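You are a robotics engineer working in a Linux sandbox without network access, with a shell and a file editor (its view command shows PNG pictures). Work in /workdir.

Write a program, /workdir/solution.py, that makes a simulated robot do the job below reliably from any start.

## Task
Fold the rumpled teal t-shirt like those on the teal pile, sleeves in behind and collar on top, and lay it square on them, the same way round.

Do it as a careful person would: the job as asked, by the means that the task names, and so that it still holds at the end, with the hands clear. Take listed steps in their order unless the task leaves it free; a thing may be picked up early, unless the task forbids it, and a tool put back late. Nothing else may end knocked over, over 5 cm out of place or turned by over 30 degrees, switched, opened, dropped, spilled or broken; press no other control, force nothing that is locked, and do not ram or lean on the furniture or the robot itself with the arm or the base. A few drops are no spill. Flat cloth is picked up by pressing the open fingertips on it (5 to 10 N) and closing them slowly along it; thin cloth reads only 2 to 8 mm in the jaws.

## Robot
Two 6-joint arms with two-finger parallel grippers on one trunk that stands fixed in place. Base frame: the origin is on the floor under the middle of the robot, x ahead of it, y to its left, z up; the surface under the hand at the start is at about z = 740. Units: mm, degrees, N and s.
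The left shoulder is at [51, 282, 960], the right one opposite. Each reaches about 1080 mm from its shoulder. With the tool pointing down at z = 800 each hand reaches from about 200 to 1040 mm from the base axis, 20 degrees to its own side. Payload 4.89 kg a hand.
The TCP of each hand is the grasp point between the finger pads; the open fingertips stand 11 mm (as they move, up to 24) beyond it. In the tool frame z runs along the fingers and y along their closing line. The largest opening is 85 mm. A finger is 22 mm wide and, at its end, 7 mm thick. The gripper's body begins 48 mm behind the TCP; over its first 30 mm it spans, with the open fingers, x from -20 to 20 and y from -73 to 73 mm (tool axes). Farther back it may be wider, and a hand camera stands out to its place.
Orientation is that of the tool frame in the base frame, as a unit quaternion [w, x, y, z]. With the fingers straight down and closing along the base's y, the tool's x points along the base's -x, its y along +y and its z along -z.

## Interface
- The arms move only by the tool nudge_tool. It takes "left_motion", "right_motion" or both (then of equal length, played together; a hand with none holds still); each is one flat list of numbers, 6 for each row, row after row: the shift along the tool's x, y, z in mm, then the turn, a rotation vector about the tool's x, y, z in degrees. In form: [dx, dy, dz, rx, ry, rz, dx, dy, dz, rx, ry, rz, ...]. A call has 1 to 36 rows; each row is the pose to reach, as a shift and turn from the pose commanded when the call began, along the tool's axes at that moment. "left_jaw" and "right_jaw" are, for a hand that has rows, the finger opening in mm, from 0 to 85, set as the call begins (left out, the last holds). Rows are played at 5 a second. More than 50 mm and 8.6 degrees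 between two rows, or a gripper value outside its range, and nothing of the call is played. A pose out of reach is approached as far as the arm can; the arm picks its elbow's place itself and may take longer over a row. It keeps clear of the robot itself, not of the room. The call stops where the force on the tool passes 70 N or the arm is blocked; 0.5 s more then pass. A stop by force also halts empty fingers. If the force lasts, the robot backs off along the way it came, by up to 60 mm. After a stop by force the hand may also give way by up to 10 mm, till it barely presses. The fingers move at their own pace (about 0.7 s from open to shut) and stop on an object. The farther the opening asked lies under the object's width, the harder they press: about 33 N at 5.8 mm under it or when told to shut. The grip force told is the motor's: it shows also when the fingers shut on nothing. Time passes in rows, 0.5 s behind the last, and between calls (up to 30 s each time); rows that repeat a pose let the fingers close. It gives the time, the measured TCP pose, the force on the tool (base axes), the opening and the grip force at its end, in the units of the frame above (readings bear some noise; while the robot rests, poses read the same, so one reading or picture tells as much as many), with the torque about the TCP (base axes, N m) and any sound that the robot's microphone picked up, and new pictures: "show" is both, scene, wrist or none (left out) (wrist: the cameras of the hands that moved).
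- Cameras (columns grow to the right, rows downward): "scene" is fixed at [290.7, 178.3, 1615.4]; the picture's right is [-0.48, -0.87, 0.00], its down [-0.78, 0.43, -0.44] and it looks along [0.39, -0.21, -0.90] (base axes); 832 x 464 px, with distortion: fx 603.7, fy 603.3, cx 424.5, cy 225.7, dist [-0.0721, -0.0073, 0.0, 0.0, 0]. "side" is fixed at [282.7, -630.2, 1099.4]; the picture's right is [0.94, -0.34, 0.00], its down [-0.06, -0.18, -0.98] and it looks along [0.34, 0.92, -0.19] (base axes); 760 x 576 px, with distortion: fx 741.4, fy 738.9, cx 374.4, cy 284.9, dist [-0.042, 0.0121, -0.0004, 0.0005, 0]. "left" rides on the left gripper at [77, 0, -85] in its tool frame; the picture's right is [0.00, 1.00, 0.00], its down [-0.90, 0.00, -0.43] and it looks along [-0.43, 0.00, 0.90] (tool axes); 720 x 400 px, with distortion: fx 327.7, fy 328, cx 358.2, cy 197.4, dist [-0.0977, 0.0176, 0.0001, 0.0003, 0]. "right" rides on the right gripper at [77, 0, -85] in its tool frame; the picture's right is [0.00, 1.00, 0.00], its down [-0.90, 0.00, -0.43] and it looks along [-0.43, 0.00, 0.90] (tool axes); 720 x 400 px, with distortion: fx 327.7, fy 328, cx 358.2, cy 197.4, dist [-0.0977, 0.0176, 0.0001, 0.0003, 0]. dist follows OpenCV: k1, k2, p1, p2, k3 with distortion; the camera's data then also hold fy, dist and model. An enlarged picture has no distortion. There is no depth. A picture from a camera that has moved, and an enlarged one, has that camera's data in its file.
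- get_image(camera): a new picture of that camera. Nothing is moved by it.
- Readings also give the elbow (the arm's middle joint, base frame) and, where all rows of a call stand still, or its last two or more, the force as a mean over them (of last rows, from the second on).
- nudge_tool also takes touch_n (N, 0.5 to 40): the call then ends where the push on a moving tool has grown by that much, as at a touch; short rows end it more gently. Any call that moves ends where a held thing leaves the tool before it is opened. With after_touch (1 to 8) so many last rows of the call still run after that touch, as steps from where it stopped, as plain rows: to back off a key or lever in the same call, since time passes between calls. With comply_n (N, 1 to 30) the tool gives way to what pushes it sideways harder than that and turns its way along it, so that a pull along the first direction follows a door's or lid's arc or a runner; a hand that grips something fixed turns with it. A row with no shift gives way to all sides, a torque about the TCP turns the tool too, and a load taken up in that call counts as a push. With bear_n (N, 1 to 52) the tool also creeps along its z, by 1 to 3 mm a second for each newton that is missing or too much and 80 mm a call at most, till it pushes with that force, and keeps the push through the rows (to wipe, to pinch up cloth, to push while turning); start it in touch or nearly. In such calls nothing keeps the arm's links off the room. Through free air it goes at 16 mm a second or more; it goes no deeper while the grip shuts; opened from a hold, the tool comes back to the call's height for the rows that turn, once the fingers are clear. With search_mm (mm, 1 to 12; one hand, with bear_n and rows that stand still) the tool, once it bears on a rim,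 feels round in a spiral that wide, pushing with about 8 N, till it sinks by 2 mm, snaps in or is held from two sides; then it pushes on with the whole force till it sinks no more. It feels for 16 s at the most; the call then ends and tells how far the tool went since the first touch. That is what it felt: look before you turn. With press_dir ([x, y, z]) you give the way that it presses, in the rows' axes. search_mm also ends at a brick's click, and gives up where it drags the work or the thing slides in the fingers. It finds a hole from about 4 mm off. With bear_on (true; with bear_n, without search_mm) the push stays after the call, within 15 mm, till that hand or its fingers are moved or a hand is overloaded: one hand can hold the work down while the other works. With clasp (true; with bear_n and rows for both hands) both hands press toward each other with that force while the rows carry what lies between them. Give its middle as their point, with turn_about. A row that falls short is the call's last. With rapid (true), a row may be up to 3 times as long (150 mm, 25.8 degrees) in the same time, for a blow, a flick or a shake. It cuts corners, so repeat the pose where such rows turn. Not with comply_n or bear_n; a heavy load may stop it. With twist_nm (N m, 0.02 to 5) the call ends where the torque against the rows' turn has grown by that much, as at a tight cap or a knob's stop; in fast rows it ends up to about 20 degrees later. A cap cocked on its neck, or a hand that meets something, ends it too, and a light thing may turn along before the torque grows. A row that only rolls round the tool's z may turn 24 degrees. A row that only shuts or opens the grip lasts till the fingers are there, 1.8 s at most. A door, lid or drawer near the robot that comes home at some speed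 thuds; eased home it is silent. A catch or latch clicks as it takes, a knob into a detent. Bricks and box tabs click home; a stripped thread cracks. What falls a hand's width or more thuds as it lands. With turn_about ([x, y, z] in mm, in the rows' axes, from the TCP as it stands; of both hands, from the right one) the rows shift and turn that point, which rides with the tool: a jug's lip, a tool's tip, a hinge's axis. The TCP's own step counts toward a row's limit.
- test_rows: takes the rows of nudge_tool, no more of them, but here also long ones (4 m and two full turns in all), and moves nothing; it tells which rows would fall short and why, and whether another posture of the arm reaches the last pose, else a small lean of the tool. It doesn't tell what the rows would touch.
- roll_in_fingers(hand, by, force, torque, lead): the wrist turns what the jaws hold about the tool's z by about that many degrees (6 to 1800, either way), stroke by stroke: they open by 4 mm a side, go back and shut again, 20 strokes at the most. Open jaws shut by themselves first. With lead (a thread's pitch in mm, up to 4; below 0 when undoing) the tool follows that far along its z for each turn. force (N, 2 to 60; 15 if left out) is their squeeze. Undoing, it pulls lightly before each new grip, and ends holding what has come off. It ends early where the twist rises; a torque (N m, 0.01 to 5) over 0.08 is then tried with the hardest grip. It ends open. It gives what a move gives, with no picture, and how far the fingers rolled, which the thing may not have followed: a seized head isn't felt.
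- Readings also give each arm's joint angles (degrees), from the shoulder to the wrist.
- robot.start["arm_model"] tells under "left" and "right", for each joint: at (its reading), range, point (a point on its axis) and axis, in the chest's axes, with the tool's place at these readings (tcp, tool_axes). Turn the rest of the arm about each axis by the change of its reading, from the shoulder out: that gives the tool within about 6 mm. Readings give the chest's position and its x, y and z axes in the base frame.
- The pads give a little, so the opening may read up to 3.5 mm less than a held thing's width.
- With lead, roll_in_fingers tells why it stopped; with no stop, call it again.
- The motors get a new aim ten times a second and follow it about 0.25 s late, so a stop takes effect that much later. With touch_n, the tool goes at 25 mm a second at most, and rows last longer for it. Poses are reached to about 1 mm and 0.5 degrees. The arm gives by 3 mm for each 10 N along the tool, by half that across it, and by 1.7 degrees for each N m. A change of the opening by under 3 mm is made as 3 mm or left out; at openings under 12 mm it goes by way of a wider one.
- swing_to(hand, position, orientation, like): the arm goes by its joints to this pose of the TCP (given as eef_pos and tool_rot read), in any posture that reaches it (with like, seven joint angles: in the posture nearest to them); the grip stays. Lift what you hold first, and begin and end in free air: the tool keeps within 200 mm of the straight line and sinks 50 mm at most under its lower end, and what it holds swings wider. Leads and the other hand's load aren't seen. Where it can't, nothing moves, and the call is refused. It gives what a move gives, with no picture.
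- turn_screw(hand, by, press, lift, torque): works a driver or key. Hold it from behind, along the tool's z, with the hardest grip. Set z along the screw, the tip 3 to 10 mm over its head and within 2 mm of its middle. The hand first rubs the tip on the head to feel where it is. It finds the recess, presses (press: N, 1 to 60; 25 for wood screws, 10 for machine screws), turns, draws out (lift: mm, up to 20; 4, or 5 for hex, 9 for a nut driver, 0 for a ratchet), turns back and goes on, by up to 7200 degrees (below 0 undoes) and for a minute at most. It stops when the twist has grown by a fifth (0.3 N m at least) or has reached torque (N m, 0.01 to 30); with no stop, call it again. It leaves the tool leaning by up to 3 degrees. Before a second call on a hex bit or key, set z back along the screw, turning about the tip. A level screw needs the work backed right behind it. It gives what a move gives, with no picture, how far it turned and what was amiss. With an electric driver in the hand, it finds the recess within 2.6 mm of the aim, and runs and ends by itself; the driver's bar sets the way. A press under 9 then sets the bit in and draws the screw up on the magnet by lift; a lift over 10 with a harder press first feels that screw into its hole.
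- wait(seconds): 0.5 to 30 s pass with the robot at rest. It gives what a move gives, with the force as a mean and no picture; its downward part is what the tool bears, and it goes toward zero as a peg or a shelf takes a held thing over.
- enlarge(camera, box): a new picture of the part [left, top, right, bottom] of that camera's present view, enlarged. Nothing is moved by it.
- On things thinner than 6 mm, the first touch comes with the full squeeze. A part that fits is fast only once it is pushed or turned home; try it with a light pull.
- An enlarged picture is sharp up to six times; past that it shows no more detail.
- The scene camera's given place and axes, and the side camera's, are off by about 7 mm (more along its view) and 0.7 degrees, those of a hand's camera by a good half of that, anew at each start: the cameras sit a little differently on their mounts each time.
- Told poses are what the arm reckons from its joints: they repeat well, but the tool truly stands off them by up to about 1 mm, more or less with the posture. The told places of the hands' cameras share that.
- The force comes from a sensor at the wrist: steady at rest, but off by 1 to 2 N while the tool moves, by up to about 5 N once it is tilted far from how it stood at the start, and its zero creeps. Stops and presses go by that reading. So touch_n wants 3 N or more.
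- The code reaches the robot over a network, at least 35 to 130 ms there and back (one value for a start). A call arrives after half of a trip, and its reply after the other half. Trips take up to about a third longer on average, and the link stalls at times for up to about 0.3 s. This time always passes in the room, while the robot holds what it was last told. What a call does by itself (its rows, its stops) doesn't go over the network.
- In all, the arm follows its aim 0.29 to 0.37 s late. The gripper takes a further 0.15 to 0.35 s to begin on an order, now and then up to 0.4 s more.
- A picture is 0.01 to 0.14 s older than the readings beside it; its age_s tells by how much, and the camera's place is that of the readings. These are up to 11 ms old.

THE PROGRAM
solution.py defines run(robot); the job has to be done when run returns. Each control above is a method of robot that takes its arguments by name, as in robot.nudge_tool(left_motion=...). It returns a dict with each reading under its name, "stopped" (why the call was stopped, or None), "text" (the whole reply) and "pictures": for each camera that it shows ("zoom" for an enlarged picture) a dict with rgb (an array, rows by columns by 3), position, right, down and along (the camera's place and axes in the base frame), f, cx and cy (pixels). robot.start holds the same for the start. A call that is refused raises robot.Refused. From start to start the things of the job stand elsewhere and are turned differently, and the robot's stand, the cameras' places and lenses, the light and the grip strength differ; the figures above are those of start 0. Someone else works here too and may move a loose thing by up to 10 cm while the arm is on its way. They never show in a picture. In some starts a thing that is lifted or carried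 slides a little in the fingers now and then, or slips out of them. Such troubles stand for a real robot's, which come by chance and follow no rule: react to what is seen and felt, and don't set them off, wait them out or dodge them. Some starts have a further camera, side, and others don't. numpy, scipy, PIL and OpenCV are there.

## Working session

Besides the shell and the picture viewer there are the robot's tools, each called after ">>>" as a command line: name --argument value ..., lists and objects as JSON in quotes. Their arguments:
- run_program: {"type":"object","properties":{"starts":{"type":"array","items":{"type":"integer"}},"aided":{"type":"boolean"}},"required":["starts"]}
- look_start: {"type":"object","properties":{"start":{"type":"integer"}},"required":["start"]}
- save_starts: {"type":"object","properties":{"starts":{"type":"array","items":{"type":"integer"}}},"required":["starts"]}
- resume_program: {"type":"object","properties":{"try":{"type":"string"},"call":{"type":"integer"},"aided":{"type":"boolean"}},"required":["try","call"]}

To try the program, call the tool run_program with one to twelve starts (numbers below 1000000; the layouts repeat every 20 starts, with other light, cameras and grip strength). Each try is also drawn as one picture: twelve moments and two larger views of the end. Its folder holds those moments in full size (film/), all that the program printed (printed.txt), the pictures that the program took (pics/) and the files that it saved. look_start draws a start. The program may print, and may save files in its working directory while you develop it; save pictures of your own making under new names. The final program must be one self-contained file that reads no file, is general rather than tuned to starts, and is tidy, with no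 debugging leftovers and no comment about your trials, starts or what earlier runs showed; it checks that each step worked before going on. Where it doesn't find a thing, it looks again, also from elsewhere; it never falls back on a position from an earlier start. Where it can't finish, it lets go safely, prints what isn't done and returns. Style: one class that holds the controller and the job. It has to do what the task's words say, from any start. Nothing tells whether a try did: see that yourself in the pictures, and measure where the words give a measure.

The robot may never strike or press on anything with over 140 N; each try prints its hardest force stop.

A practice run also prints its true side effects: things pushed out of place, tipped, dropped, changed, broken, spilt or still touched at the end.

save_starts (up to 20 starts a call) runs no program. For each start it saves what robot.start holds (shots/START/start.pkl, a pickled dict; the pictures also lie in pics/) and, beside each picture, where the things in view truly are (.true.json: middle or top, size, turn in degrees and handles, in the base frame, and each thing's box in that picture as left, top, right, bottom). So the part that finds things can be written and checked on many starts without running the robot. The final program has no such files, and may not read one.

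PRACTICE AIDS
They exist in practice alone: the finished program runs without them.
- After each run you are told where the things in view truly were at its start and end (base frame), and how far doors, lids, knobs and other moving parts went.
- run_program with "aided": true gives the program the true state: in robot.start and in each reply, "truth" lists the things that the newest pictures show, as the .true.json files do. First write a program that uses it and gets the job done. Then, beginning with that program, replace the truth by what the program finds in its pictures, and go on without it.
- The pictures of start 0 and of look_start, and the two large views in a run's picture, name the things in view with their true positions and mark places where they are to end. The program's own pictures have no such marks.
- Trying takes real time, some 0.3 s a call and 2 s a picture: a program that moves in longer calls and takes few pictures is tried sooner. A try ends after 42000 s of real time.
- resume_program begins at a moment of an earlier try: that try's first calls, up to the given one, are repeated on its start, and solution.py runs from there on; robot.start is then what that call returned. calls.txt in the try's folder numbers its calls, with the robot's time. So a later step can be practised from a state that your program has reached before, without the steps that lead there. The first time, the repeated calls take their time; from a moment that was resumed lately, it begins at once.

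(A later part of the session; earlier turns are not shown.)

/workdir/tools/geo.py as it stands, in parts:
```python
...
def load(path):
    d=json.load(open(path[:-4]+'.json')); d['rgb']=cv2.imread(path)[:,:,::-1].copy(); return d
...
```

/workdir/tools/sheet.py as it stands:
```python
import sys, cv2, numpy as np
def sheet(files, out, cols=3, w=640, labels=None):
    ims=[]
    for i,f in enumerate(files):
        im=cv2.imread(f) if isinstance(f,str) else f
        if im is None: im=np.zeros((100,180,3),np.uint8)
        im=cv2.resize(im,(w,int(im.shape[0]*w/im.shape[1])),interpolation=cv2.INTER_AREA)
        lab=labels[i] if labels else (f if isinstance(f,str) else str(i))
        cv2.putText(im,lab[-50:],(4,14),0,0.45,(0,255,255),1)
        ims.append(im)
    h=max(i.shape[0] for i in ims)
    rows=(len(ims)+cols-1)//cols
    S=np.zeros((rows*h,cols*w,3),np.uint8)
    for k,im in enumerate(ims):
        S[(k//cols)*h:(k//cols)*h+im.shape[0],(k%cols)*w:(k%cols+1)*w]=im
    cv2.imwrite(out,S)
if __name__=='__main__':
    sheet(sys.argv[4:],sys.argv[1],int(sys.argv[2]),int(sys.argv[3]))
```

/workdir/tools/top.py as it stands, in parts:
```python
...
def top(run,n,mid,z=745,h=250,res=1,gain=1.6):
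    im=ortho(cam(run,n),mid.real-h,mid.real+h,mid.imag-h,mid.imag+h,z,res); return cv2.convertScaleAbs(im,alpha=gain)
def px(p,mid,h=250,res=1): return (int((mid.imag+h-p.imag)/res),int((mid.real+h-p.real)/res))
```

```bash
cd /workdir; sed -n 305,500p dev/core.py
```

```text
            far = np.hypot(distance, self.table + height - self.shoulder_z) - 1010
        return np.maximum(np.maximum(far, 0), np.maximum(330 - distance, 330 - place.real))

    # ---------------------------------------------------------------- seeing

    def vantage(self, hand, target, height, facing=None):
        """The stop from which a hand's camera, at that height, sees a target most steeply."""
        outward = self.outward(hand, target)
        facing = outward if facing is None else facing
        for lean in np.arange(0, 43, 3) * outward:
            axes = tool_axes(np.angle(facing, deg=True), lean)
            sight = axes.apply([-np.tan(np.radians(VIEW_MIDDLE)), 0, 1])
            x, y, above = sight * height / sight[2] - axes.apply(CAMERA)
            stop = target + complex(x, y), above, facing, lean
            if self.stretch(hand, stop[0], above, lean) < STRETCH_LIMIT:
                break
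        return stop

    def look(self, target, facing=None, height=620):
        """A picture from above, by the hand nearest the pile, with both hands empty."""
        stop = self.vantage(self.eye, target, height, facing)
        self.move({self.eye: stop, OTHER[self.eye]: self.parking(OTHER[self.eye])}, rest=2)
        picture = dict(self.robot.get_image(camera=self.eye)['pictures'][self.eye])
        error = self.eye_error * stop[2]
        picture['position'] = np.subtract(picture['position'], [error.real, error.imag, 0])
        return [picture]

    def top_view(self, pictures, places, height):
        """The colours at places of a level plane, from the steepest picture; black if unseen."""
        view = np.zeros(places.shape + (3,), np.float32)
        steepest = np.zeros(places.shape, np.float32)
        for picture in pictures:
            rays = (np.dstack([places.real, places.imag, np.full(places.shape, self.table + height)])
                    - picture['position']).astype(np.float32)
            depth = np.maximum(rays @ np.float32(picture['along']), 1)
            x, y = rays @ np.float32(picture['right']) / depth, rays @ np.float32(picture['down']) / depth
            square = np.minimum(x * x + y * y, 3)
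            lens = 1 + picture['dist'][0] * square + picture['dist'][1] * square ** 2
            column = picture['f'] * x * lens + picture['cx']
            row = picture['fy'] * y * lens + picture['cy']
            steepness = -rays[..., 2] / np.linalg.norm(rays, axis=2)
            better = ((column > 1) & (column < picture['rgb'].shape[1] - 2) & (row > 1) & (row < FINGER_ROW)
                      & (steepness > steepest))
            colours = cv2.GaussianBlur(picture['rgb'], (0, 0), 0.7)
            view[better] = cv2.remap(colours, np.float32(column), np.float32(row), cv2.INTER_LINEAR)[better]
            steepest[better] = steepness[better]
        return view

    @staticmethod
    def cloth_and_ink(view):
        """Where a view shows teal cloth, and how strongly that is printed on."""
        red, green, blue = np.moveaxis(view + 4, 2, 0)
        teal = morph((green > 1.3 * red) & (blue > 1.2 * red) & (blue < 1.13 * green), cv2.MORPH_OPEN, 4)
        if not teal.any():
            return teal, np.zeros(teal.shape, np.float32)
        cloth = morph(teal, cv2.MORPH_CLOSE, 16)
        holes = ndimage.binary_fill_holes(cloth) & ~cloth
        cloth |= holes & ~morph(morph(holes, cv2.MORPH_OPEN, 28), cv2.MORPH_DILATE, 12)
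        ink = (red - np.median(red[teal] / green[teal]) * green) / np.median(green[teal])
        return cloth, np.float32(np.clip((ink - 0.15) / 0.4, 0, 1) * morph(cloth, cv2.MORPH_ERODE, 12))

    def on_pile(self, places, margin):
        local = (places - self.pile['middle']) / self.pile['heading']
        return ((abs(local.real) < self.pile['length'] / 2 + margin)
                & (abs(local.imag) < self.pile['width'] / 2 + margin))

    def see_shirt(self, pictures, places, height=3):
        """The masks of the loose shirt and of its print."""
        cloth, ink = self.cloth_and_ink(self.top_view(pictures, places, height))
        found = patches(morph(cloth & ~self.on_pile(places, 15), cv2.MORPH_OPEN, 8), 2000)
        if not found:
            raise RuntimeError('the shirt is not where it was looked for')
        return found[0], ink * found[0]

    @staticmethod
    def box(points):
        """Middle, direction, length and width of the least rectangle round points."""
        middle, sides, angle = cv2.minAreaRect(np.float32(np.c_[points.real, points.imag]))
        return complex(*middle), turn(angle if sides[0] > sides[1] else angle + 90), max(sides), min(sides)

    def measure_pile(self, near):
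        """Notes the pile's place, size and heading, and the print on it."""
        for _ in range(2):
            pictures = self.look(near, self.pile and self.pile['heading'])
            places = grid(near, 1, 330, 330)
            cloth, ink = self.cloth_and_ink(self.top_view(pictures, places, self.pile_top - 10))
            found = patches(morph(cloth, cv2.MORPH_OPEN, 8), 40000)
            if not found:
                raise RuntimeError('the pile is not where it was seen')
            cloth = min(found, key=lambda patch: abs(places[patch].mean() - near))
            middle, heading, length, width = self.box(places[cloth])
            settled, near = abs(middle - near) < 20, middle
            if settled:
                break
        # The print's lines of text lie square to the heading, and its logo toward the collar.
        printed = (ink > 0.3) & cloth
        marks, weights = places[printed] - middle, ink[printed]

        def profile(direction):
            counts = np.histogram((marks / direction).real, np.arange(-200, 201), weights=weights)[0]
            return ndimage.gaussian_filter1d(counts, 1.5)

        heading = max(heading * turn(np.arange(-6, 6.1, 0.25)), key=lambda direction: (profile(direction) ** 2).sum())
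        text = ndimage.gaussian_filter1d(profile(heading), 8).argmax() - 200
        if sum(np.percentile((marks / heading).real, (2, 98))) < 2 * text:
            heading, text = -heading, -text
        local = marks / heading
        across = np.percentile(local.imag[abs(local.real - text) < 15], (1, 99)).mean()
        lettering = middle + heading * complex(text, across)
        stamp = self.cloth_and_ink(self.top_view(pictures, grid(lettering, heading, 140, 140), self.pile_top))[1]
        self.pile = dict(middle=middle, heading=heading, length=length, width=width, lettering=lettering,
                         stamp=stamp * (abs(grid(-40, 1, 140, 140)) < 125))

    def find_pile_again(self):
        """Follows the pile, by its print, if it has been moved."""
        middle, lettering, heading = (self.pile[key] for key in ('middle', 'lettering', 'heading'))
        places = grid(lettering, heading, 200, 200)
        ink = self.cloth_and_ink(self.top_view(self.look(middle, heading), places, self.pile_top))[1]
        seen, turned, score = self.match_print(places, ink)
        if score < 0.6:
            raise RuntimeError('the top of the pile is not seen')
        self.pile.update(middle=seen + (middle - lettering) * turned / heading, lettering=seen, heading=turned)

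    def match_print(self, places, ink, spread=30):
        """Place and heading of the print's lettering in a view, and how well it matches."""
        ink = cv2.GaussianBlur(ink, (0, 0), 1.3)
        stamp = cv2.GaussianBlur(np.float32(self.pile['stamp']), (0, 0), 1.3)
        half = len(stamp) // 2
        padded = np.pad(ink, half)

        def match(angle):
            turned = cv2.warpAffine(stamp, cv2.getRotationMatrix2D((half, half), angle, 1), stamp.shape)
            overlap = cv2.matchTemplate(padded, turned, cv2.TM_CCORR)
            row, column = np.unravel_index(overlap.argmax(), overlap.shape)
            seen = padded[row:row + len(stamp), column:column + len(stamp)]
            return overlap.max() / (np.linalg.norm(turned) * np.linalg.norm(seen) + 1e-6), angle, places[row, column]

        angle = max(map(match, np.arange(-spread, spread + 1, 3.0)))[1]
        score, angle, place = max(map(match, angle + np.arange(-2, 2.1, 0.5)))
        return place, unit(places[1, 0] - places[0, 0]) * turn(angle), score

    def find_corner(self, pictures, near, direction):
        """The shirt's farthest point in a direction, and the way from there into the cloth."""
        places = grid(near, 1, 400, 400)
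        points = places[self.see_shirt(pictures, places)[0]]
        extent = (points / direction).real
        tip = points[extent > extent.max() - 3].mean()
        return tip, unit(points[abs(points - tip) < 60].mean() - tip)

    # ------------------------------------------------------------- the table

    def survey(self):
        """Finds the pile, the shirt and the free part of the table; returns the shirt's place."""
        start = {hand: self.stop_of(hand)[0] for hand in HANDS}
        pictures = []
        for ahead, lean in ((300, 0), (500, 20), (560, 38)):
            pictures += self.move({hand: (complex(min(ahead, place.real), place.imag), 600, 1, lean)
                                   for hand, place in start.items()}, rest=2, show='wrist')
        places = self.floor_plan
        view = self.top_view(pictures, places, 10)
        found = patches(morph(self.cloth_and_ink(view)[0], cv2.MORPH_OPEN, 30), 20000)[:2]
        if len(found) < 2:
            raise RuntimeError('the shirt and the pile were not both found')
        heap, pile = sorted(found, key=lambda patch: patch.sum() / np.prod(self.box(places[patch])[2:]))
        shirt = places[heap].mean()
        self.eye = self.nearer_hand(places[pile].mean())
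        self.measure_pile(places[pile].mean())
        self.map_table(self.top_view(pictures, places, 0), heap)
        bare = (self.clearance > 60) & ~morph(heap, cv2.MORPH_DILATE, 200)
        self.table += self.feel_height(places[bare][abs(places[bare] - shirt).argmin()], 0)
        self.pile_top = self.feel_height(self.pile['middle'] - 100 * self.pile['heading'], self.pile_top + 20)
        self.adjust_eye()
        return shirt

    def adjust_eye(self):
        """Finds how far the camera's pictures lie off, from two views of the pile's print."""
        self.measure_pile(self.pile['middle'])
        heading = self.pile['heading']
        sideways = -1j * self.work_side * heading
        places = grid(self.pile['lettering'], heading, 160, 160)
        ink = self.cloth_and_ink(self.top_view(self.look(self.pile['middle'], sideways), places, self.pile_top))[1]
        lettering, _, score = self.match_print(places, ink, spread=3)
        if score > 0.7:
            self.eye_error = (lettering - self.pile['lettering']) / (sideways - heading)
            self.pile['middle'] -= self.eye_error * heading
            self.pile['lettering'] -= self.eye_error * heading

    def map_table(self, view, heap):
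        """Notes how far each place lies inside the bare table beside the pile."""
        places = self.floor_plan
        colour = np.log(cv2.GaussianBlur(view, (0, 0), 1.5) + 4)
        around = morph(heap, cv2.MORPH_DILATE, 50)
        change = colour - np.median(colour[morph(around, cv2.MORPH_DILATE, 50) & ~around], 0)
        shade = change.mean(2)
        bare = (np.ptp(change, axis=2) < 0.15) & (shade > -0.6) & (ndimage.morphological_gradient(shade, 5) < 0.15)
        local = (places - self.pile['middle']) / self.pile['heading']
```

```bash
cd /workdir; cat tools/lg.py tools/vs.py tools/top.py tools/regrips.py tools/hem.py; nproc; free -g
```

```text
import sys,re
run=sys.argv[1]; a,b=int(sys.argv[2]),int(sys.argv[3]); 
for l in open(f'/workdir/runs/{run}/log.txt'):
    m=re.match(r'\[(\d+)\|(\d+)\|([\d.]+)\](.*)',l)
    if not m: print(l.rstrip()[:200]); continue
    if not a<=int(m[1])<=b: continue
    t=m[4]
    if 'TRUTH' in t:
        if len(sys.argv)>4:
            d=eval(t[t.index('{'):]); print(m[1],'   T',[[round(v) for v in c] for c in d['own_corners']],[round(v) for v in d['neck']],d.get('lies_open'))
        continue
    t=re.sub(r'take_by_print|take_hem|lay_top_flat|fold_in_half|fold_onto_pile',lambda k:k[0].split('_')[-1],t).replace(', ',',').replace('pinch_corner/','')
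    print(m[1],m[3],t.strip()[:230])
"""vs.py run first last cams cols w : sheet of logged pictures"""
import sys,pickle,os
sys.path.insert(0,'/workdir/tools')
from sheet import sheet
def pick(run,a,b,cams):
    idx=pickle.load(open(f'/workdir/runs/{run}/index.pkl','rb'))
    return [(f'/workdir/runs/{run}/{n}',f'{run[4:]} {n[1:-4]} {w[:24]}') for n,w,t,c in idx if a<=int(n[1:4])<=b and n[5:-4] in cams]
if __name__=='__main__':
    run,a,b,cams,cols,w=sys.argv[1:7]; L=pick(run,int(a),int(b),cams.split(','))
    sheet([f for f,_ in L],sys.argv[7] if len(sys.argv)>7 else '/workdir/view/a.png',int(cols),int(w),[l for _,l in L]); print(len(L))
import sys,pickle,numpy as np,cv2
sys.path.insert(0,'/workdir/tools')
from geo import ortho
def cam(run,n):
    idx=pickle.load(open(f'/workdir/runs/{run}/index.pkl','rb'))
    name,w,t,c=[i for i in idx if (i[0][1:-4]==n if isinstance(n,str) else int(i[0][1:4])==n)][0]
    return dict(c,rgb=cv2.imread(f'/workdir/runs/{run}/{name}'))
def top(run,n,mid,z=745,h=250,res=1,gain=1.6):
    im=ortho(cam(run,n),mid.real-h,mid.real+h,mid.imag-h,mid.imag+h,z,res); return cv2.convertScaleAbs(im,alpha=gain)
def px(p,mid,h=250,res=1): return (int((mid.imag+h-p.imag)/res),int((mid.real+h-p.real)/res))
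import sys,re,glob,json; sys.path.insert(0,'/workdir/tools')
from top import *; from sheet import sheet; import geo
def truth_at(r,n):
    T=None
    for l in open(f'/workdir/runs/{r}/log.txt'):
        m=re.match(r'\[(\d+)\|',l)
        if m and int(m[1])<=n and 'TRUTH' in l: T=eval(l[l.index('{'):])
    return T
def regrips(r,H=220):
    idx=pickle.load(open(f'/workdir/runs/{r}/index.pkl','rb')); out=[]
    for l in open(f'/workdir/runs/{r}/log.txt'):
        m=re.match(r'\[(\d+)\|.*corner \((.*?)\)',l)
        if not m: continue
        n=int(m[1]); P=[i for i in idx if int(i[0][1:4])==n and i[0][5:-4] in('left','right')]
        if len(P)!=1: continue
        tip=complex(m[2]); mid=tip+90; im=top(r,n,mid,746,H,1.3,1.3); C=np.array(truth_at(r,n)['own_corners'])
        for i,c in enumerate(C): cv2.circle(im,px(complex(*c[:2]),mid,H,1.3),4,(0,0,255) if i<2 else (255,0,0),-1)
        cv2.drawMarker(im,px(tip,mid,H,1.3),(0,255,255),0,10); out.append((im,f'{r[4:]} {n} {P[0][0][5:-4]}'))
    return out
if __name__=='__main__':
    L=[]
    for r in sys.argv[2:]: L+=regrips(r)[:int(sys.argv[1])]
    sheet([a for a,b in L],'/workdir/view/a.png',6,300,[b for a,b in L])
import sys,re,numpy as np
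for run in sys.argv[1:]:
    print('==',run); L=R=None; last=None; pend=None
    for l in open(f'/workdir/runs/{run}/log.txt'):
        m=re.match(r'\[(\d+)\|(\d+)\|([\d.]+)\](.*)',l)
        if not m: continue
        t=m[4]; p=re.search(r'L(\[.*?\]) F(\[.*?\]) w([\d.]+) R(\[.*?\]) F(\[.*?\]) w([\d.]+)(.*)',t)
        if p:
            w=t.split()[0]; nL,nR=np.array(eval(p[1])),np.array(eval(p[4]))
            if L is not None and max(nL[2],nR[2])>1250 and 'look' not in w and 'survey' not in w and min(float(p[3]),float(p[6]))<15: pend=(m[1],m[3],w,p[3],p[6],p[7])
            elif p[7].strip() and 'survey' not in w: print('  ',m[1],w,p[7][:90])
            L,R=nL,nR
        elif 'TRUTH' in t and pend:
            d=eval(t[t.index('{'):]); C=np.array(d['own_corners']+[d['neck']])
            print('  ',*pend[:3],'w',pend[3],pend[4],'span',round(np.linalg.norm(L-R)),'L',np.linalg.norm(C-L,axis=1).round().astype(int),'R',np.linalg.norm(C-R,axis=1).round().astype(int),'drop',(max(L[2],R[2])-C[:,2]).round().astype(int),pend[5][:40]); pend=None
        elif t.strip().startswith('hem') or 'LET GO' in t: print('        ',t.strip())
2
               total        used        free      shared  buff/cache   available
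Mem:               3           0           3           0           0           3
Swap:              0           0           0
```

View /workdir/start0/pics/000_scene.png

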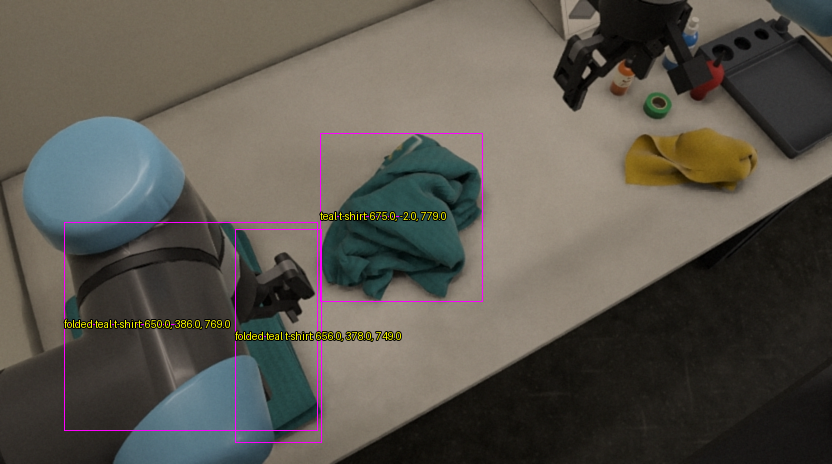

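```bash
cd /workdir; python3 tools/lg.py 008_start19 0 200 | cut -c1-170 | head -130; python3 tools/vs.py 008_start19 20 200 scene,side 5 380
```

```text
1 2.2 survey L[300,336,1340] F[0,0,0] w85.1 R[300,-252,1340] F[0,0,0] w85.1
2 3.8 survey L[500,338,1340] F[0,0,0] w85.1 R[501,-251,1340] F[0,0,0] w85.1
3 5.4 survey L[560,336,1340] F[0,-1,0] w85.1 R[560,-250,1340] F[-1,0,1] w85.1
4 7.5 survey/measure_pile/look L[577,388,1274] F[0,0,0] w85.1 R[390,-361,1160] F[0,0,0] w85.1
6 10.2 survey/feel_height L[735,144,806] F[0,0,0] w0.0 R[390,-359,1160] F[0,0,-1] w85.1
7 13.3 survey/feel_height L[736,143,765] F[0,0,2] w0.0 R[390,-360,1160] F[0,0,0] w85.1 stopped in row 12 (left hand): the force on the tool changed by as much as was aske
8 14.5 survey/feel_height L[736,145,939] F[0,0,0] w0.0 R[390,-360,1160] F[0,0,0] w85.1
9 16.2 survey/feel_height L[541,382,867] F[0,0,0] w0.0 R[390,-360,1161] F[0,0,0] w85.1
10 20.5 survey/feel_height L[541,382,803] F[0,-1,1] w0.0 R[390,-360,1161] F[0,0,0] w85.1 stopped in row 18 (left hand): the force on the tool changed by as much as was as
11 21.6 survey/feel_height L[541,381,941] F[0,-1,0] w0.0 R[390,-360,1161] F[0,0,0] w85.1
12 23.6 survey/adjust_eye/measure_pile/look L[575,384,1275] F[0,0,0] w0.0 R[390,-360,1160] F[-1,0,-1] w85.1
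14 26.1 survey/adjust_eye/look L[644,320,1275] F[0,0,0] w0.0 R[390,-360,1160] F[0,0,0] w85.1
15 26.1 match (561+378j) 2.0 0.99
15 26.1 survey 740.6 38.1 {'middle': np.complex128(647.03+385.3j),'heading': np.complex128(1+0.03j),'length': np.float64(358.0),'width': np.float64(282.0),'lettering': np
15 26.1 plan (580-28j) -90
16 29.0 print/look L[574,34,1276] F[0,0,0] w0.0 R[390,-360,1161] F[0,0,0] w85.1
17 29.0 print (727-14j) True
18 30.7 print L[391,360,1159] F[0,0,0] w0.0 R[390,-359,1161] F[-1,0,0] w85.1
19 32.7 print L[392,360,1160] F[0,-1,0] w0.0 R[734,-10,955] F[0,-1,0] w50.4
19 32.7 print (729-6j) True
20 33.7 print/pinch L[391,360,1160] F[0,0,0] w0.0 R[730,-6,892] F[0,0,0] w50.4
21 36.8 print/pinch L[391,360,1160] F[0,0,0] w0.0 R[731,-6,769] F[0,1,18] w51.5
22 37.8 print/pinch/shift L[391,360,1160] F[0,0,0] w0.0 R[730,-6,770] F[1,1,12] w50.8
23 40.2 print/pinch/shift L[391,360,1160] F[0,-1,0] w0.0 R[732,-7,774] F[1,-2,17] w8.7
24 42.7 print L[391,361,1160] F[0,0,0] w0.0 R[583,198,1454] F[0,0,0] w7.1
27 46.4 print L[566,122,1056] F[0,0,0] w40.0 R[584,-315,878] F[0,0,1] w7.1
29 46.4 corner (566-37j) -107
30 48.7 print/pinch L[561,-58,833] F[1,0,0] w40.0 R[584,-315,878] F[0,0,0] w7.1
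31 50.1 print/pinch L[562,-58,768] F[0,1,9] w40.5 R[584,-315,878] F[0,0,0] w7.1
32 51.6 print/pinch/shift L[561,-59,769] F[-2,0,13] w0.0 R[584,-315,878] F[0,0,0] w7.1
32 51.6 plan (676-76j) 0
33 54.8 hem L[457,71,1296] F[0,0,0] w0.0 R[457,-221,1300] F[0,0,-2] w6.9
37 54.8 LET GO
38 57.5 let_go/release L[457,71,1365] F[0,0,0] w44.9 R[457,-221,1300] F[0,-1,-2] w6.9
39 59.5 let_go L[389,360,1162] F[0,0,0] w44.9 R[457,-221,1300] F[0,0,-1] w6.9
40 63.2 let_go L[388,360,1162] F[0,0,1] w44.9 R[632,-87,870] F[0,0,1] w6.9
43 65.5 let_go/release L[388,360,1162] F[0,-1,0] w44.9 R[632,-86,940] F[0,0,0] w44.9
43 65.5 plan (580-28j) -90
44 67.5 print/look L[604,12,1287] F[0,-1,1] w44.9 R[390,-359,1160] F[0,0,0] w44.9
45 67.5 print (583-54j) True
46 69.2 print L[390,360,1160] F[0,0,-1] w44.9 R[390,-358,1161] F[0,0,0] w44.9
47 71.0 print L[390,360,1161] F[0,0,0] w44.9 R[588,-49,956] F[0,0,0] w50.8
47 71.0 print (583-40j) True
48 72.1 print/pinch L[391,360,1161] F[0,-1,0] w44.9 R[584,-40,892] F[0,0,1] w50.8
49 74.7 print/pinch L[390,360,1161] F[0,0,0] w44.9 R[584,-40,770] F[-1,1,22] w43.7
50 76.3 print/pinch/shift L[390,360,1161] F[1,0,0] w44.9 R[584,-41,769] F[0,1,10] w50.4
51 80.9 print/pinch/shift L[390,360,1161] F[0,0,0] w44.9 R[584,-40,773] F[-3,1,17] w6.4
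52 83.7 print L[390,359,1161] F[0,0,0] w44.9 R[580,203,1452] F[0,1,0] w5.3
55 87.4 print L[565,122,1056] F[0,0,0] w39.6 R[580,-318,880] F[0,1,0] w4.8
57 87.4 corner (638-1j) -118
58 89.9 print/pinch L[628,-21,834] F[0,0,1] w39.6 R[580,-318,880] F[-1,0,0] w4.8
59 91.3 print/pinch L[630,-21,766] F[0,0,6] w40.0 R[580,-318,880] F[0,0,0] w4.8
60 92.8 print/pinch/shift L[630,-20,768] F[1,0,9] w1.6 R[580,-318,880] F[0,0,0] w4.8
60 92.8 plan (676-76j) 0
61 96.0 hem L[458,90,1298] F[0,0,0] w1.2 R[456,-243,1300] F[0,0,-1] w4.8
64 99.0 hem L[775,94,994] F[0,-1,0] w1.2 R[775,-243,995] F[0,1,0] w4.8
66 99.0 corner (574-107j) -14
66 99.0 hem 451
67 101.3 hem L[916,93,871] F[0,0,0] w1.2 R[916,-245,872] F[-1,0,0] w4.8
70 103.5 hem/release L[916,93,871] F[0,0,0] w1.2 R[917,-245,941] F[0,-1,-1] w44.9
71 105.5 hem L[916,93,871] F[0,0,0] w1.2 R[593,-106,1035] F[0,0,0] w44.9
71 105.5 corner (606-96j) -11
72 107.4 hem/pinch L[916,93,871] F[0,0,0] w1.2 R[627,-100,834] F[0,0,0] w40.0
73 108.8 hem/pinch L[915,93,871] F[0,0,0] w1.2 R[628,-100,765] F[-1,0,5] w40.0
74 109.8 hem/pinch/shift L[915,93,871] F[0,0,0] w1.2 R[628,-100,765] F[0,1,8] w40.0
75 112.1 hem/pinch/shift L[915,93,871] F[0,0,0] w1.2 R[628,-100,766] F[-2,-1,12] w4.4
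75 112.1 plan (516-76j) 0
76 116.0 flat L[398,109,1461] F[0,-1,-1] w1.2 R[398,-261,1457] F[0,0,-1] w4.4
79 119.5 flat L[864,110,1069] F[0,0,1] w1.2 R[866,-261,1071] F[0,0,0] w4.4
82 122.0 flat L[887,110,830] F[0,0,1] w1.2 R[886,-261,831] F[-1,0,0] w4.4
85 124.2 flat/release L[886,110,900] F[0,0,0] w45.3 R[886,-261,901] F[0,0,0] w44.9
86 126.6 half/measure_shirt/look L[573,-40,1284] F[0,0,0] w45.3 R[390,-361,1161] F[0,0,0] w44.9
87 126.6 match (680-68j) 174.5 0.93
87 126.6 top edge [(-320,-999),(-280,-999),(-240,93),(-200,150),(-160,180),(-120,206),(-80,215),(-40,209),(0,205),(40,201),(80,198),(120,196),(160,192),(200,178),(240,126
87 126.6 top edge [(-320,-999),(-280,-999),(-240,93),(-200,150),(-160,180),(-120,206),(-80,215),(-40,209),(0,205),(40,201),(80,198),(120,196),(160,192),(200,178),(240,126
88 129.0 half/pinch L[561,134,833] F[0,-1,0] w40.5 R[496,-241,834] F[-1,0,0] w39.6
89 130.4 half/pinch L[560,134,765] F[0,1,5] w40.5 R[496,-242,764] F[-1,0,6] w40.0
90 132.2 half/pinch/shift L[558,122,767] F[0,-1,8] w3.7 R[499,-229,766] F[0,0,10] w3.7
90 132.2 plan (644-28j) 92
91 136.6 half L[810,139,1405] F[1,-1,0] w3.7 R[472,133,1404] F[0,0,0] w3.2
94 142.9 half L[811,96,772] F[0,0,1] w3.2 R[470,91,773] F[0,-1,2] w3.2
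97 146.4 half/release L[811,98,842] F[0,0,1] w44.9 R[470,90,842] F[-1,0,0] w44.9
98 148.8 pile/find_pile_again/look L[582,383,1277] F[0,0,0] w44.9 R[390,-359,1161] F[0,0,0] w44.9
99 148.8 match (562+383j) 1.5 1.0
100 151.0 pile/measure_shirt/look L[554,-13,1277] F[1,0,0] w44.9 R[391,-360,1160] F[0,0,0] w44.9
101 151.0 match (648-100j) 89.0 0.96
101 151.0 half length 342 366
102 154.1 pile/pinch L[791,75,825] F[0,0,0] w80.7 R[785,-173,822] F[0,0,0] w80.7
103 157.1 pile/pinch L[790,76,758] F[-1,0,9] w80.5 R[786,-169,757] F[0,0,8] w80.0
104 162.3 pile/pinch/shift L[791,76,768] F[-3,-1,30] w8.7 R[786,-168,768] F[-3,0,28] w7.1
105 167.4 pile L[757,229,1283] F[0,0,0] w8.1 R[511,220,1286] F[0,0,0] w6.9
108 172.3 pile L[755,252,821] F[1,1,1] w8.1 R[508,244,821] F[0,1,1] w6.9
111 175.4 pile/release L[755,211,878] F[1,0,1] w34.7 R[509,204,878] F[0,1,0] w34.7
112 178.7 look L[580,384,1275] F[0,0,0] w34.7 R[390,-360,1162] F[0,0,0] w34.7
36
```

View /workdir/view/a.png

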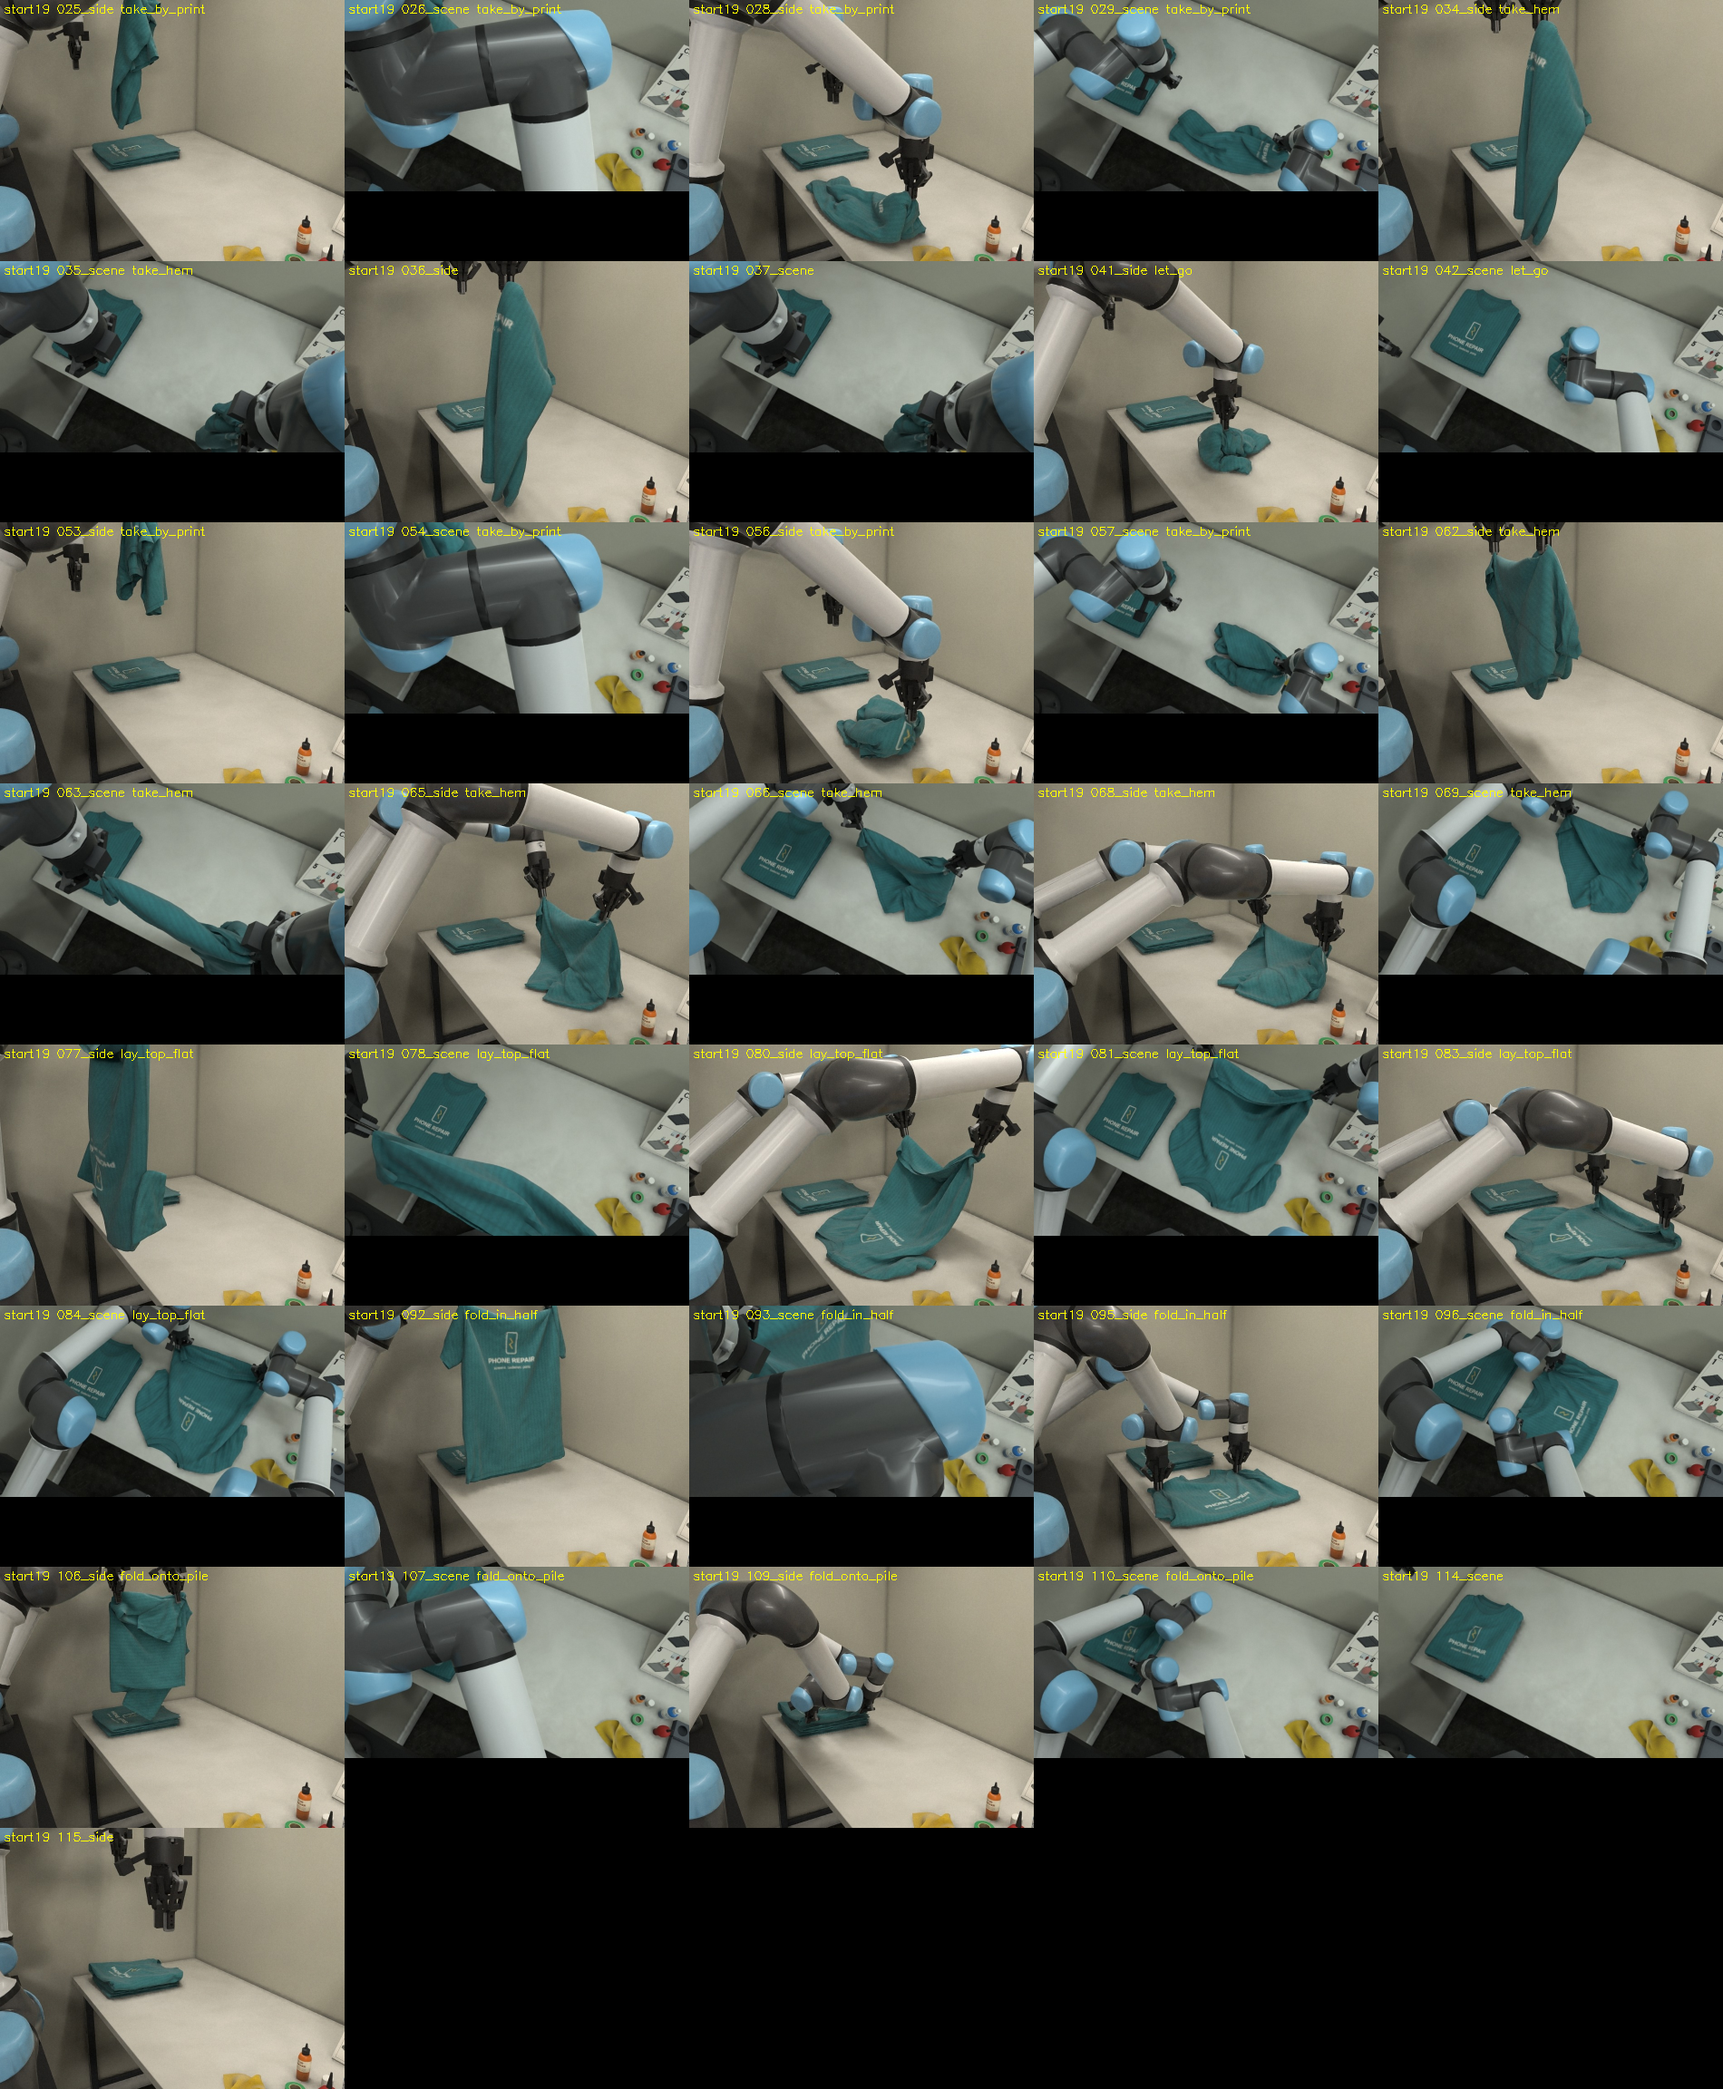

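```bash
cd /workdir; grep -l "left the tool" runs/*/log.txt; grep -h -B2 "left the tool" runs/*/log.txt | grep -v TRUTH | cut -c1-260 | head -30; grep -il "slip\|slid" runs/*/*.txt | head; grep -h "touch" runs/004_start0/calls.txt | cut -c1-50,200-400 | head -5; ls runs/008_start19 | head -20; grep -n "touch_n" dev/lib0.py dev/batch1.py
```

```text
runs/008_start4/log.txt
runs/008_start5/log.txt
[23|847|39.0] take_by_print/pinch/shift L[390, 361, 1160] F[0, 0, 0] w0.0 R[617, -46, 771] F[1, -2, 17] w31.2  
[24|955|40.4] take_by_print L[390, 361, 1160] F[0, 0, 0] w0.0 R[612, -39, 1025] F[0, -1, 0] w0.0 stopped in row 4 (right hand): the held thing left the tool; the commanded pose is now the measured one 
--
[98|8019|140.1] fold_onto_pile/pinch/shift L[763, 169, 764] F[-4, 1, 14] w0.0 R[889, -110, 763] F[-4, -1, 14] w0.0  
[99|8024|141.4] fold_onto_pile L[765, 175, 855] F[0, 0, -1] w0.0 R[880, -108, 852] F[0, 0, -1] w0.0 stopped in row 3 (left hand): the held thing left the tool; the commanded pose is now the measured one 
calls.pkl
calls.txt
film
film.png
index.pkl
log.txt
pics
printed.txt
solution.py
state.pkl
v001_left.jpg
v001_right.jpg
v002_left.jpg
v002_right.jpg
v003_left.jpg
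v003_right.jpg
v005_left.jpg
v013_left.jpg
v015_left.jpg
v017_left.jpg
dev/batch1.py:44:        b.go({'left':((600,330,780),DOWN)},touch_n=10,step=10,hold=0); b.jaw({'left':0},n=3); print(b.last['text'])
dev/batch1.py:47:        b.go({'left':((800,200,740),DOWN)},touch_n=8,step=5); b.jaw({'left':0},n=3)
dev/batch1.py:50:            b.go({'left':((800,200,740),DOWN)},touch_n=8,step=5); b.jaw({'left':w},n=3)
```

```bash
cd /workdir; sed -n 296,307p dev/core.py; python3 tools/lg.py 008_start17 60 200 | cut -c1-200 | tail -22; cat dev/replay.py
```

```text
    def held_span(self):
        return np.linalg.norm(np.subtract(self.reading['left_eef_pos'], self.reading['right_eef_pos']))

    def overreach(self, hand, place, height):
        """By how much a place is too far for a hand, or too near the robot."""
        distance = abs(place - self.shoulder[hand])
        if height == 0:
            far = distance - 890
        else:
            far = np.hypot(distance, self.table + height - self.shoulder_z) - 1010
        return np.maximum(np.maximum(far, 0), np.maximum(330 - distance, 330 - place.real))

left_elbow: [248.0, 322.0, 1328.0]
l
74 109.7 half/release L[618,-4,1353] F[0,0,1] w45.5 R[842,-44,1336] F[0,0,-1] w44.7  | t: 109.7
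left_eef_pos: [618.3, -4.2, 1352.9]
left_tool_rot: [-0.014, 0.707, -0.701, 0.096]
left_contact_force: [-0.5, 0.4, 1.1]
left_torque: [-0.02, -0.06, 0.0]
left_grip_width: 45.5
left_grip_force: 0.0
left_joint angles: [25.5, 40.9, 0.0, 1.4, 53.3, 87.9, 116.2]
left_elbow: [308.0, 294.0, 1281.0]

75 113.2 pile/find_pile_again/look L[677,433,1273] F[0,1,0] w45.5 R[390,-361,1160] F[0,0,0] w44.7
76 113.2 match (661+434j) 0.3 1.0
77 115.2 pile/measure_shirt/look L[637,18,1281] F[-1,0,1] w45.5 R[390,-361,1159] F[0,-1,0] w44.7
78 115.2 match (834-72j) 87.2 0.3
78 115.2 half length 173 364
79 117.6 pile/pinch L[976,2,832] F[-1,2,2] w60.1 R[970,-76,830] F[-1,-3,-1] w60.8
80 118.9 pile/pinch L[977,0,764] F[2,5,7] w60.1 R[973,-79,767] F[-6,-3,9] w62.4
81 120.7 pile/pinch/shift L[977,-18,767] F[4,7,11] w3.1 R[974,-81,772] F[-8,-11,15] w2.3
82 123.5 pile L[882,132,1292] F[-5,1,2] w3.1 R[835,92,1281] F[-2,-2,0] w2.3 stopped in row 12 (right hand): the force on the tool passed its limit at 84 N (the readings are from after the stop) (hand 
84 123.5 LET GO
import pickle
class Replay:
    Refused=ValueError
    def __init__(s,path): s.start,s.calls=pickle.load(open(path,'rb')); s.i=0
    def __getattr__(s,n):
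        def f(**k):
            c=s.calls[s.i]; s.i+=1; assert c[0]==n,(c[0],n,s.i); return c[2]
        return f
```

```bash
cd /workdir; grep -h "half length\|top edge" runs/008_*/log.txt | cut -c1-60 | uniq; cat > /tmp/a.py <<'E'
import sys; sys.path.insert(0,'/workdir/tools')
from top import *; from sheet import sheet
L=[]
for r,n,mid,z in (('008_start19',87,640-60j,744),('008_start19',101,648-20j,748),('008_start19',113,650+386j,795),('008_start19',99,650+386j,779)):
    im=top(r,n,mid,z,330,1.3,1.3)
    for k in range(-300,301,100):
        cv2.line(im,px(mid+k-330j,mid,330,1.3),px(mid+k+330j,mid,330,1.3),(255,255,255),1); cv2.line(im,px(mid+1j*k-330,mid,330,1.3),px(mid+1j*k+330,mid,330,1.3),(255,255,255),1)
    L.append(im)
sheet(L,'/workdir/view/a.png',4,480,['top','half','end','pile'])
E
python3 /tmp/a.py
```

```text
[73|6344|119.2]    top edge [(-320, -999), (-280, -999), (-2
[87|7168|141.4]    half length 274 364
[64|4459|93.2]    top edge [(-320, -999), (-280, 148), (-240
[78|5191|115.2]    half length 173 364
[72|4893|103.1]    top edge [(-320, -999), (-280, -999), (-2
[87|6149|126.6]    top edge [(-320, -999), (-280, -999), (-2
[101|6986|151.0]    half length 342 366
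[72|7157|102.9]    top edge [(-320, -999), (-280, -999), (-2
[93|7922|131.3]    half length 401 360
```

View /workdir/view/a.png

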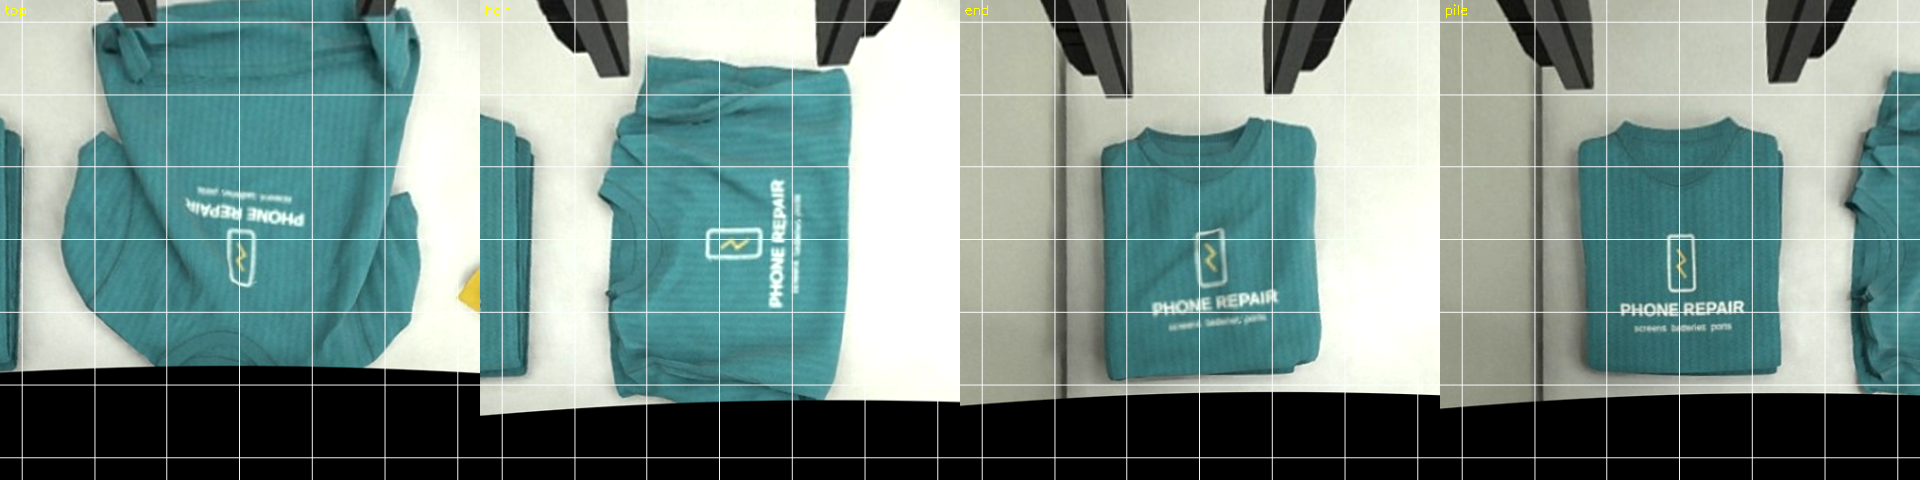

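```bash
cd /workdir; python3 - <<'E'
import pickle,glob,re
seen=set()
for f in sorted(glob.glob('runs/008_*/calls.pkl')):
    st,calls=pickle.load(open(f,'rb'))
    for i,(n,k,o) in enumerate(calls):
        t=o.get('text','')
        L=[l for l in t.split('\n') if re.search('short|reach|block|clear|meet',l)]
        for l in L:
            key=re.sub(r'[\d.]+','',l)
            if key not in seen: seen.add(key); print(f[5:16],i,o.get('stopped'),'|',l[:420]); print([x for x in o if not x.startswith(('left','right'))])
E
```

```text
008_start16 55 None | right hand out of reach, approached as far as the arm can: row 17 (row 17: the arm would meet the other arm; short by 29.0 mm and 0.0 degrees)
['stopped', 'text', 't', 'chest position', 'chest axes', 'truth', 'pictures']
008_start16 66 None | right hand out of reach, approached as far as the arm can: row 8 (row 8: joint 3 at its end (1 is at the shoulder); short by 32.0 mm and 3.0 degrees)
['stopped', 'text', 't', 'chest position', 'chest axes', 'truth', 'pictures']
008_start17 48 None | left hand out of reach, approached as far as the arm can: row 5 (row 5: the arm would meet the other arm; short by 20.0 mm and 1.0 degrees)
['stopped', 'text', 't', 'chest position', 'chest axes', 'truth', 'pictures']
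008_start17 49 None | left hand out of reach, approached as far as the arm can: row 3 (row 3: joint 3 at its end (1 is at the shoulder); short by 18.0 mm and 0.0 degrees)
['stopped', 'text', 't', 'chest position', 'chest axes', 'truth', 'pictures']
```

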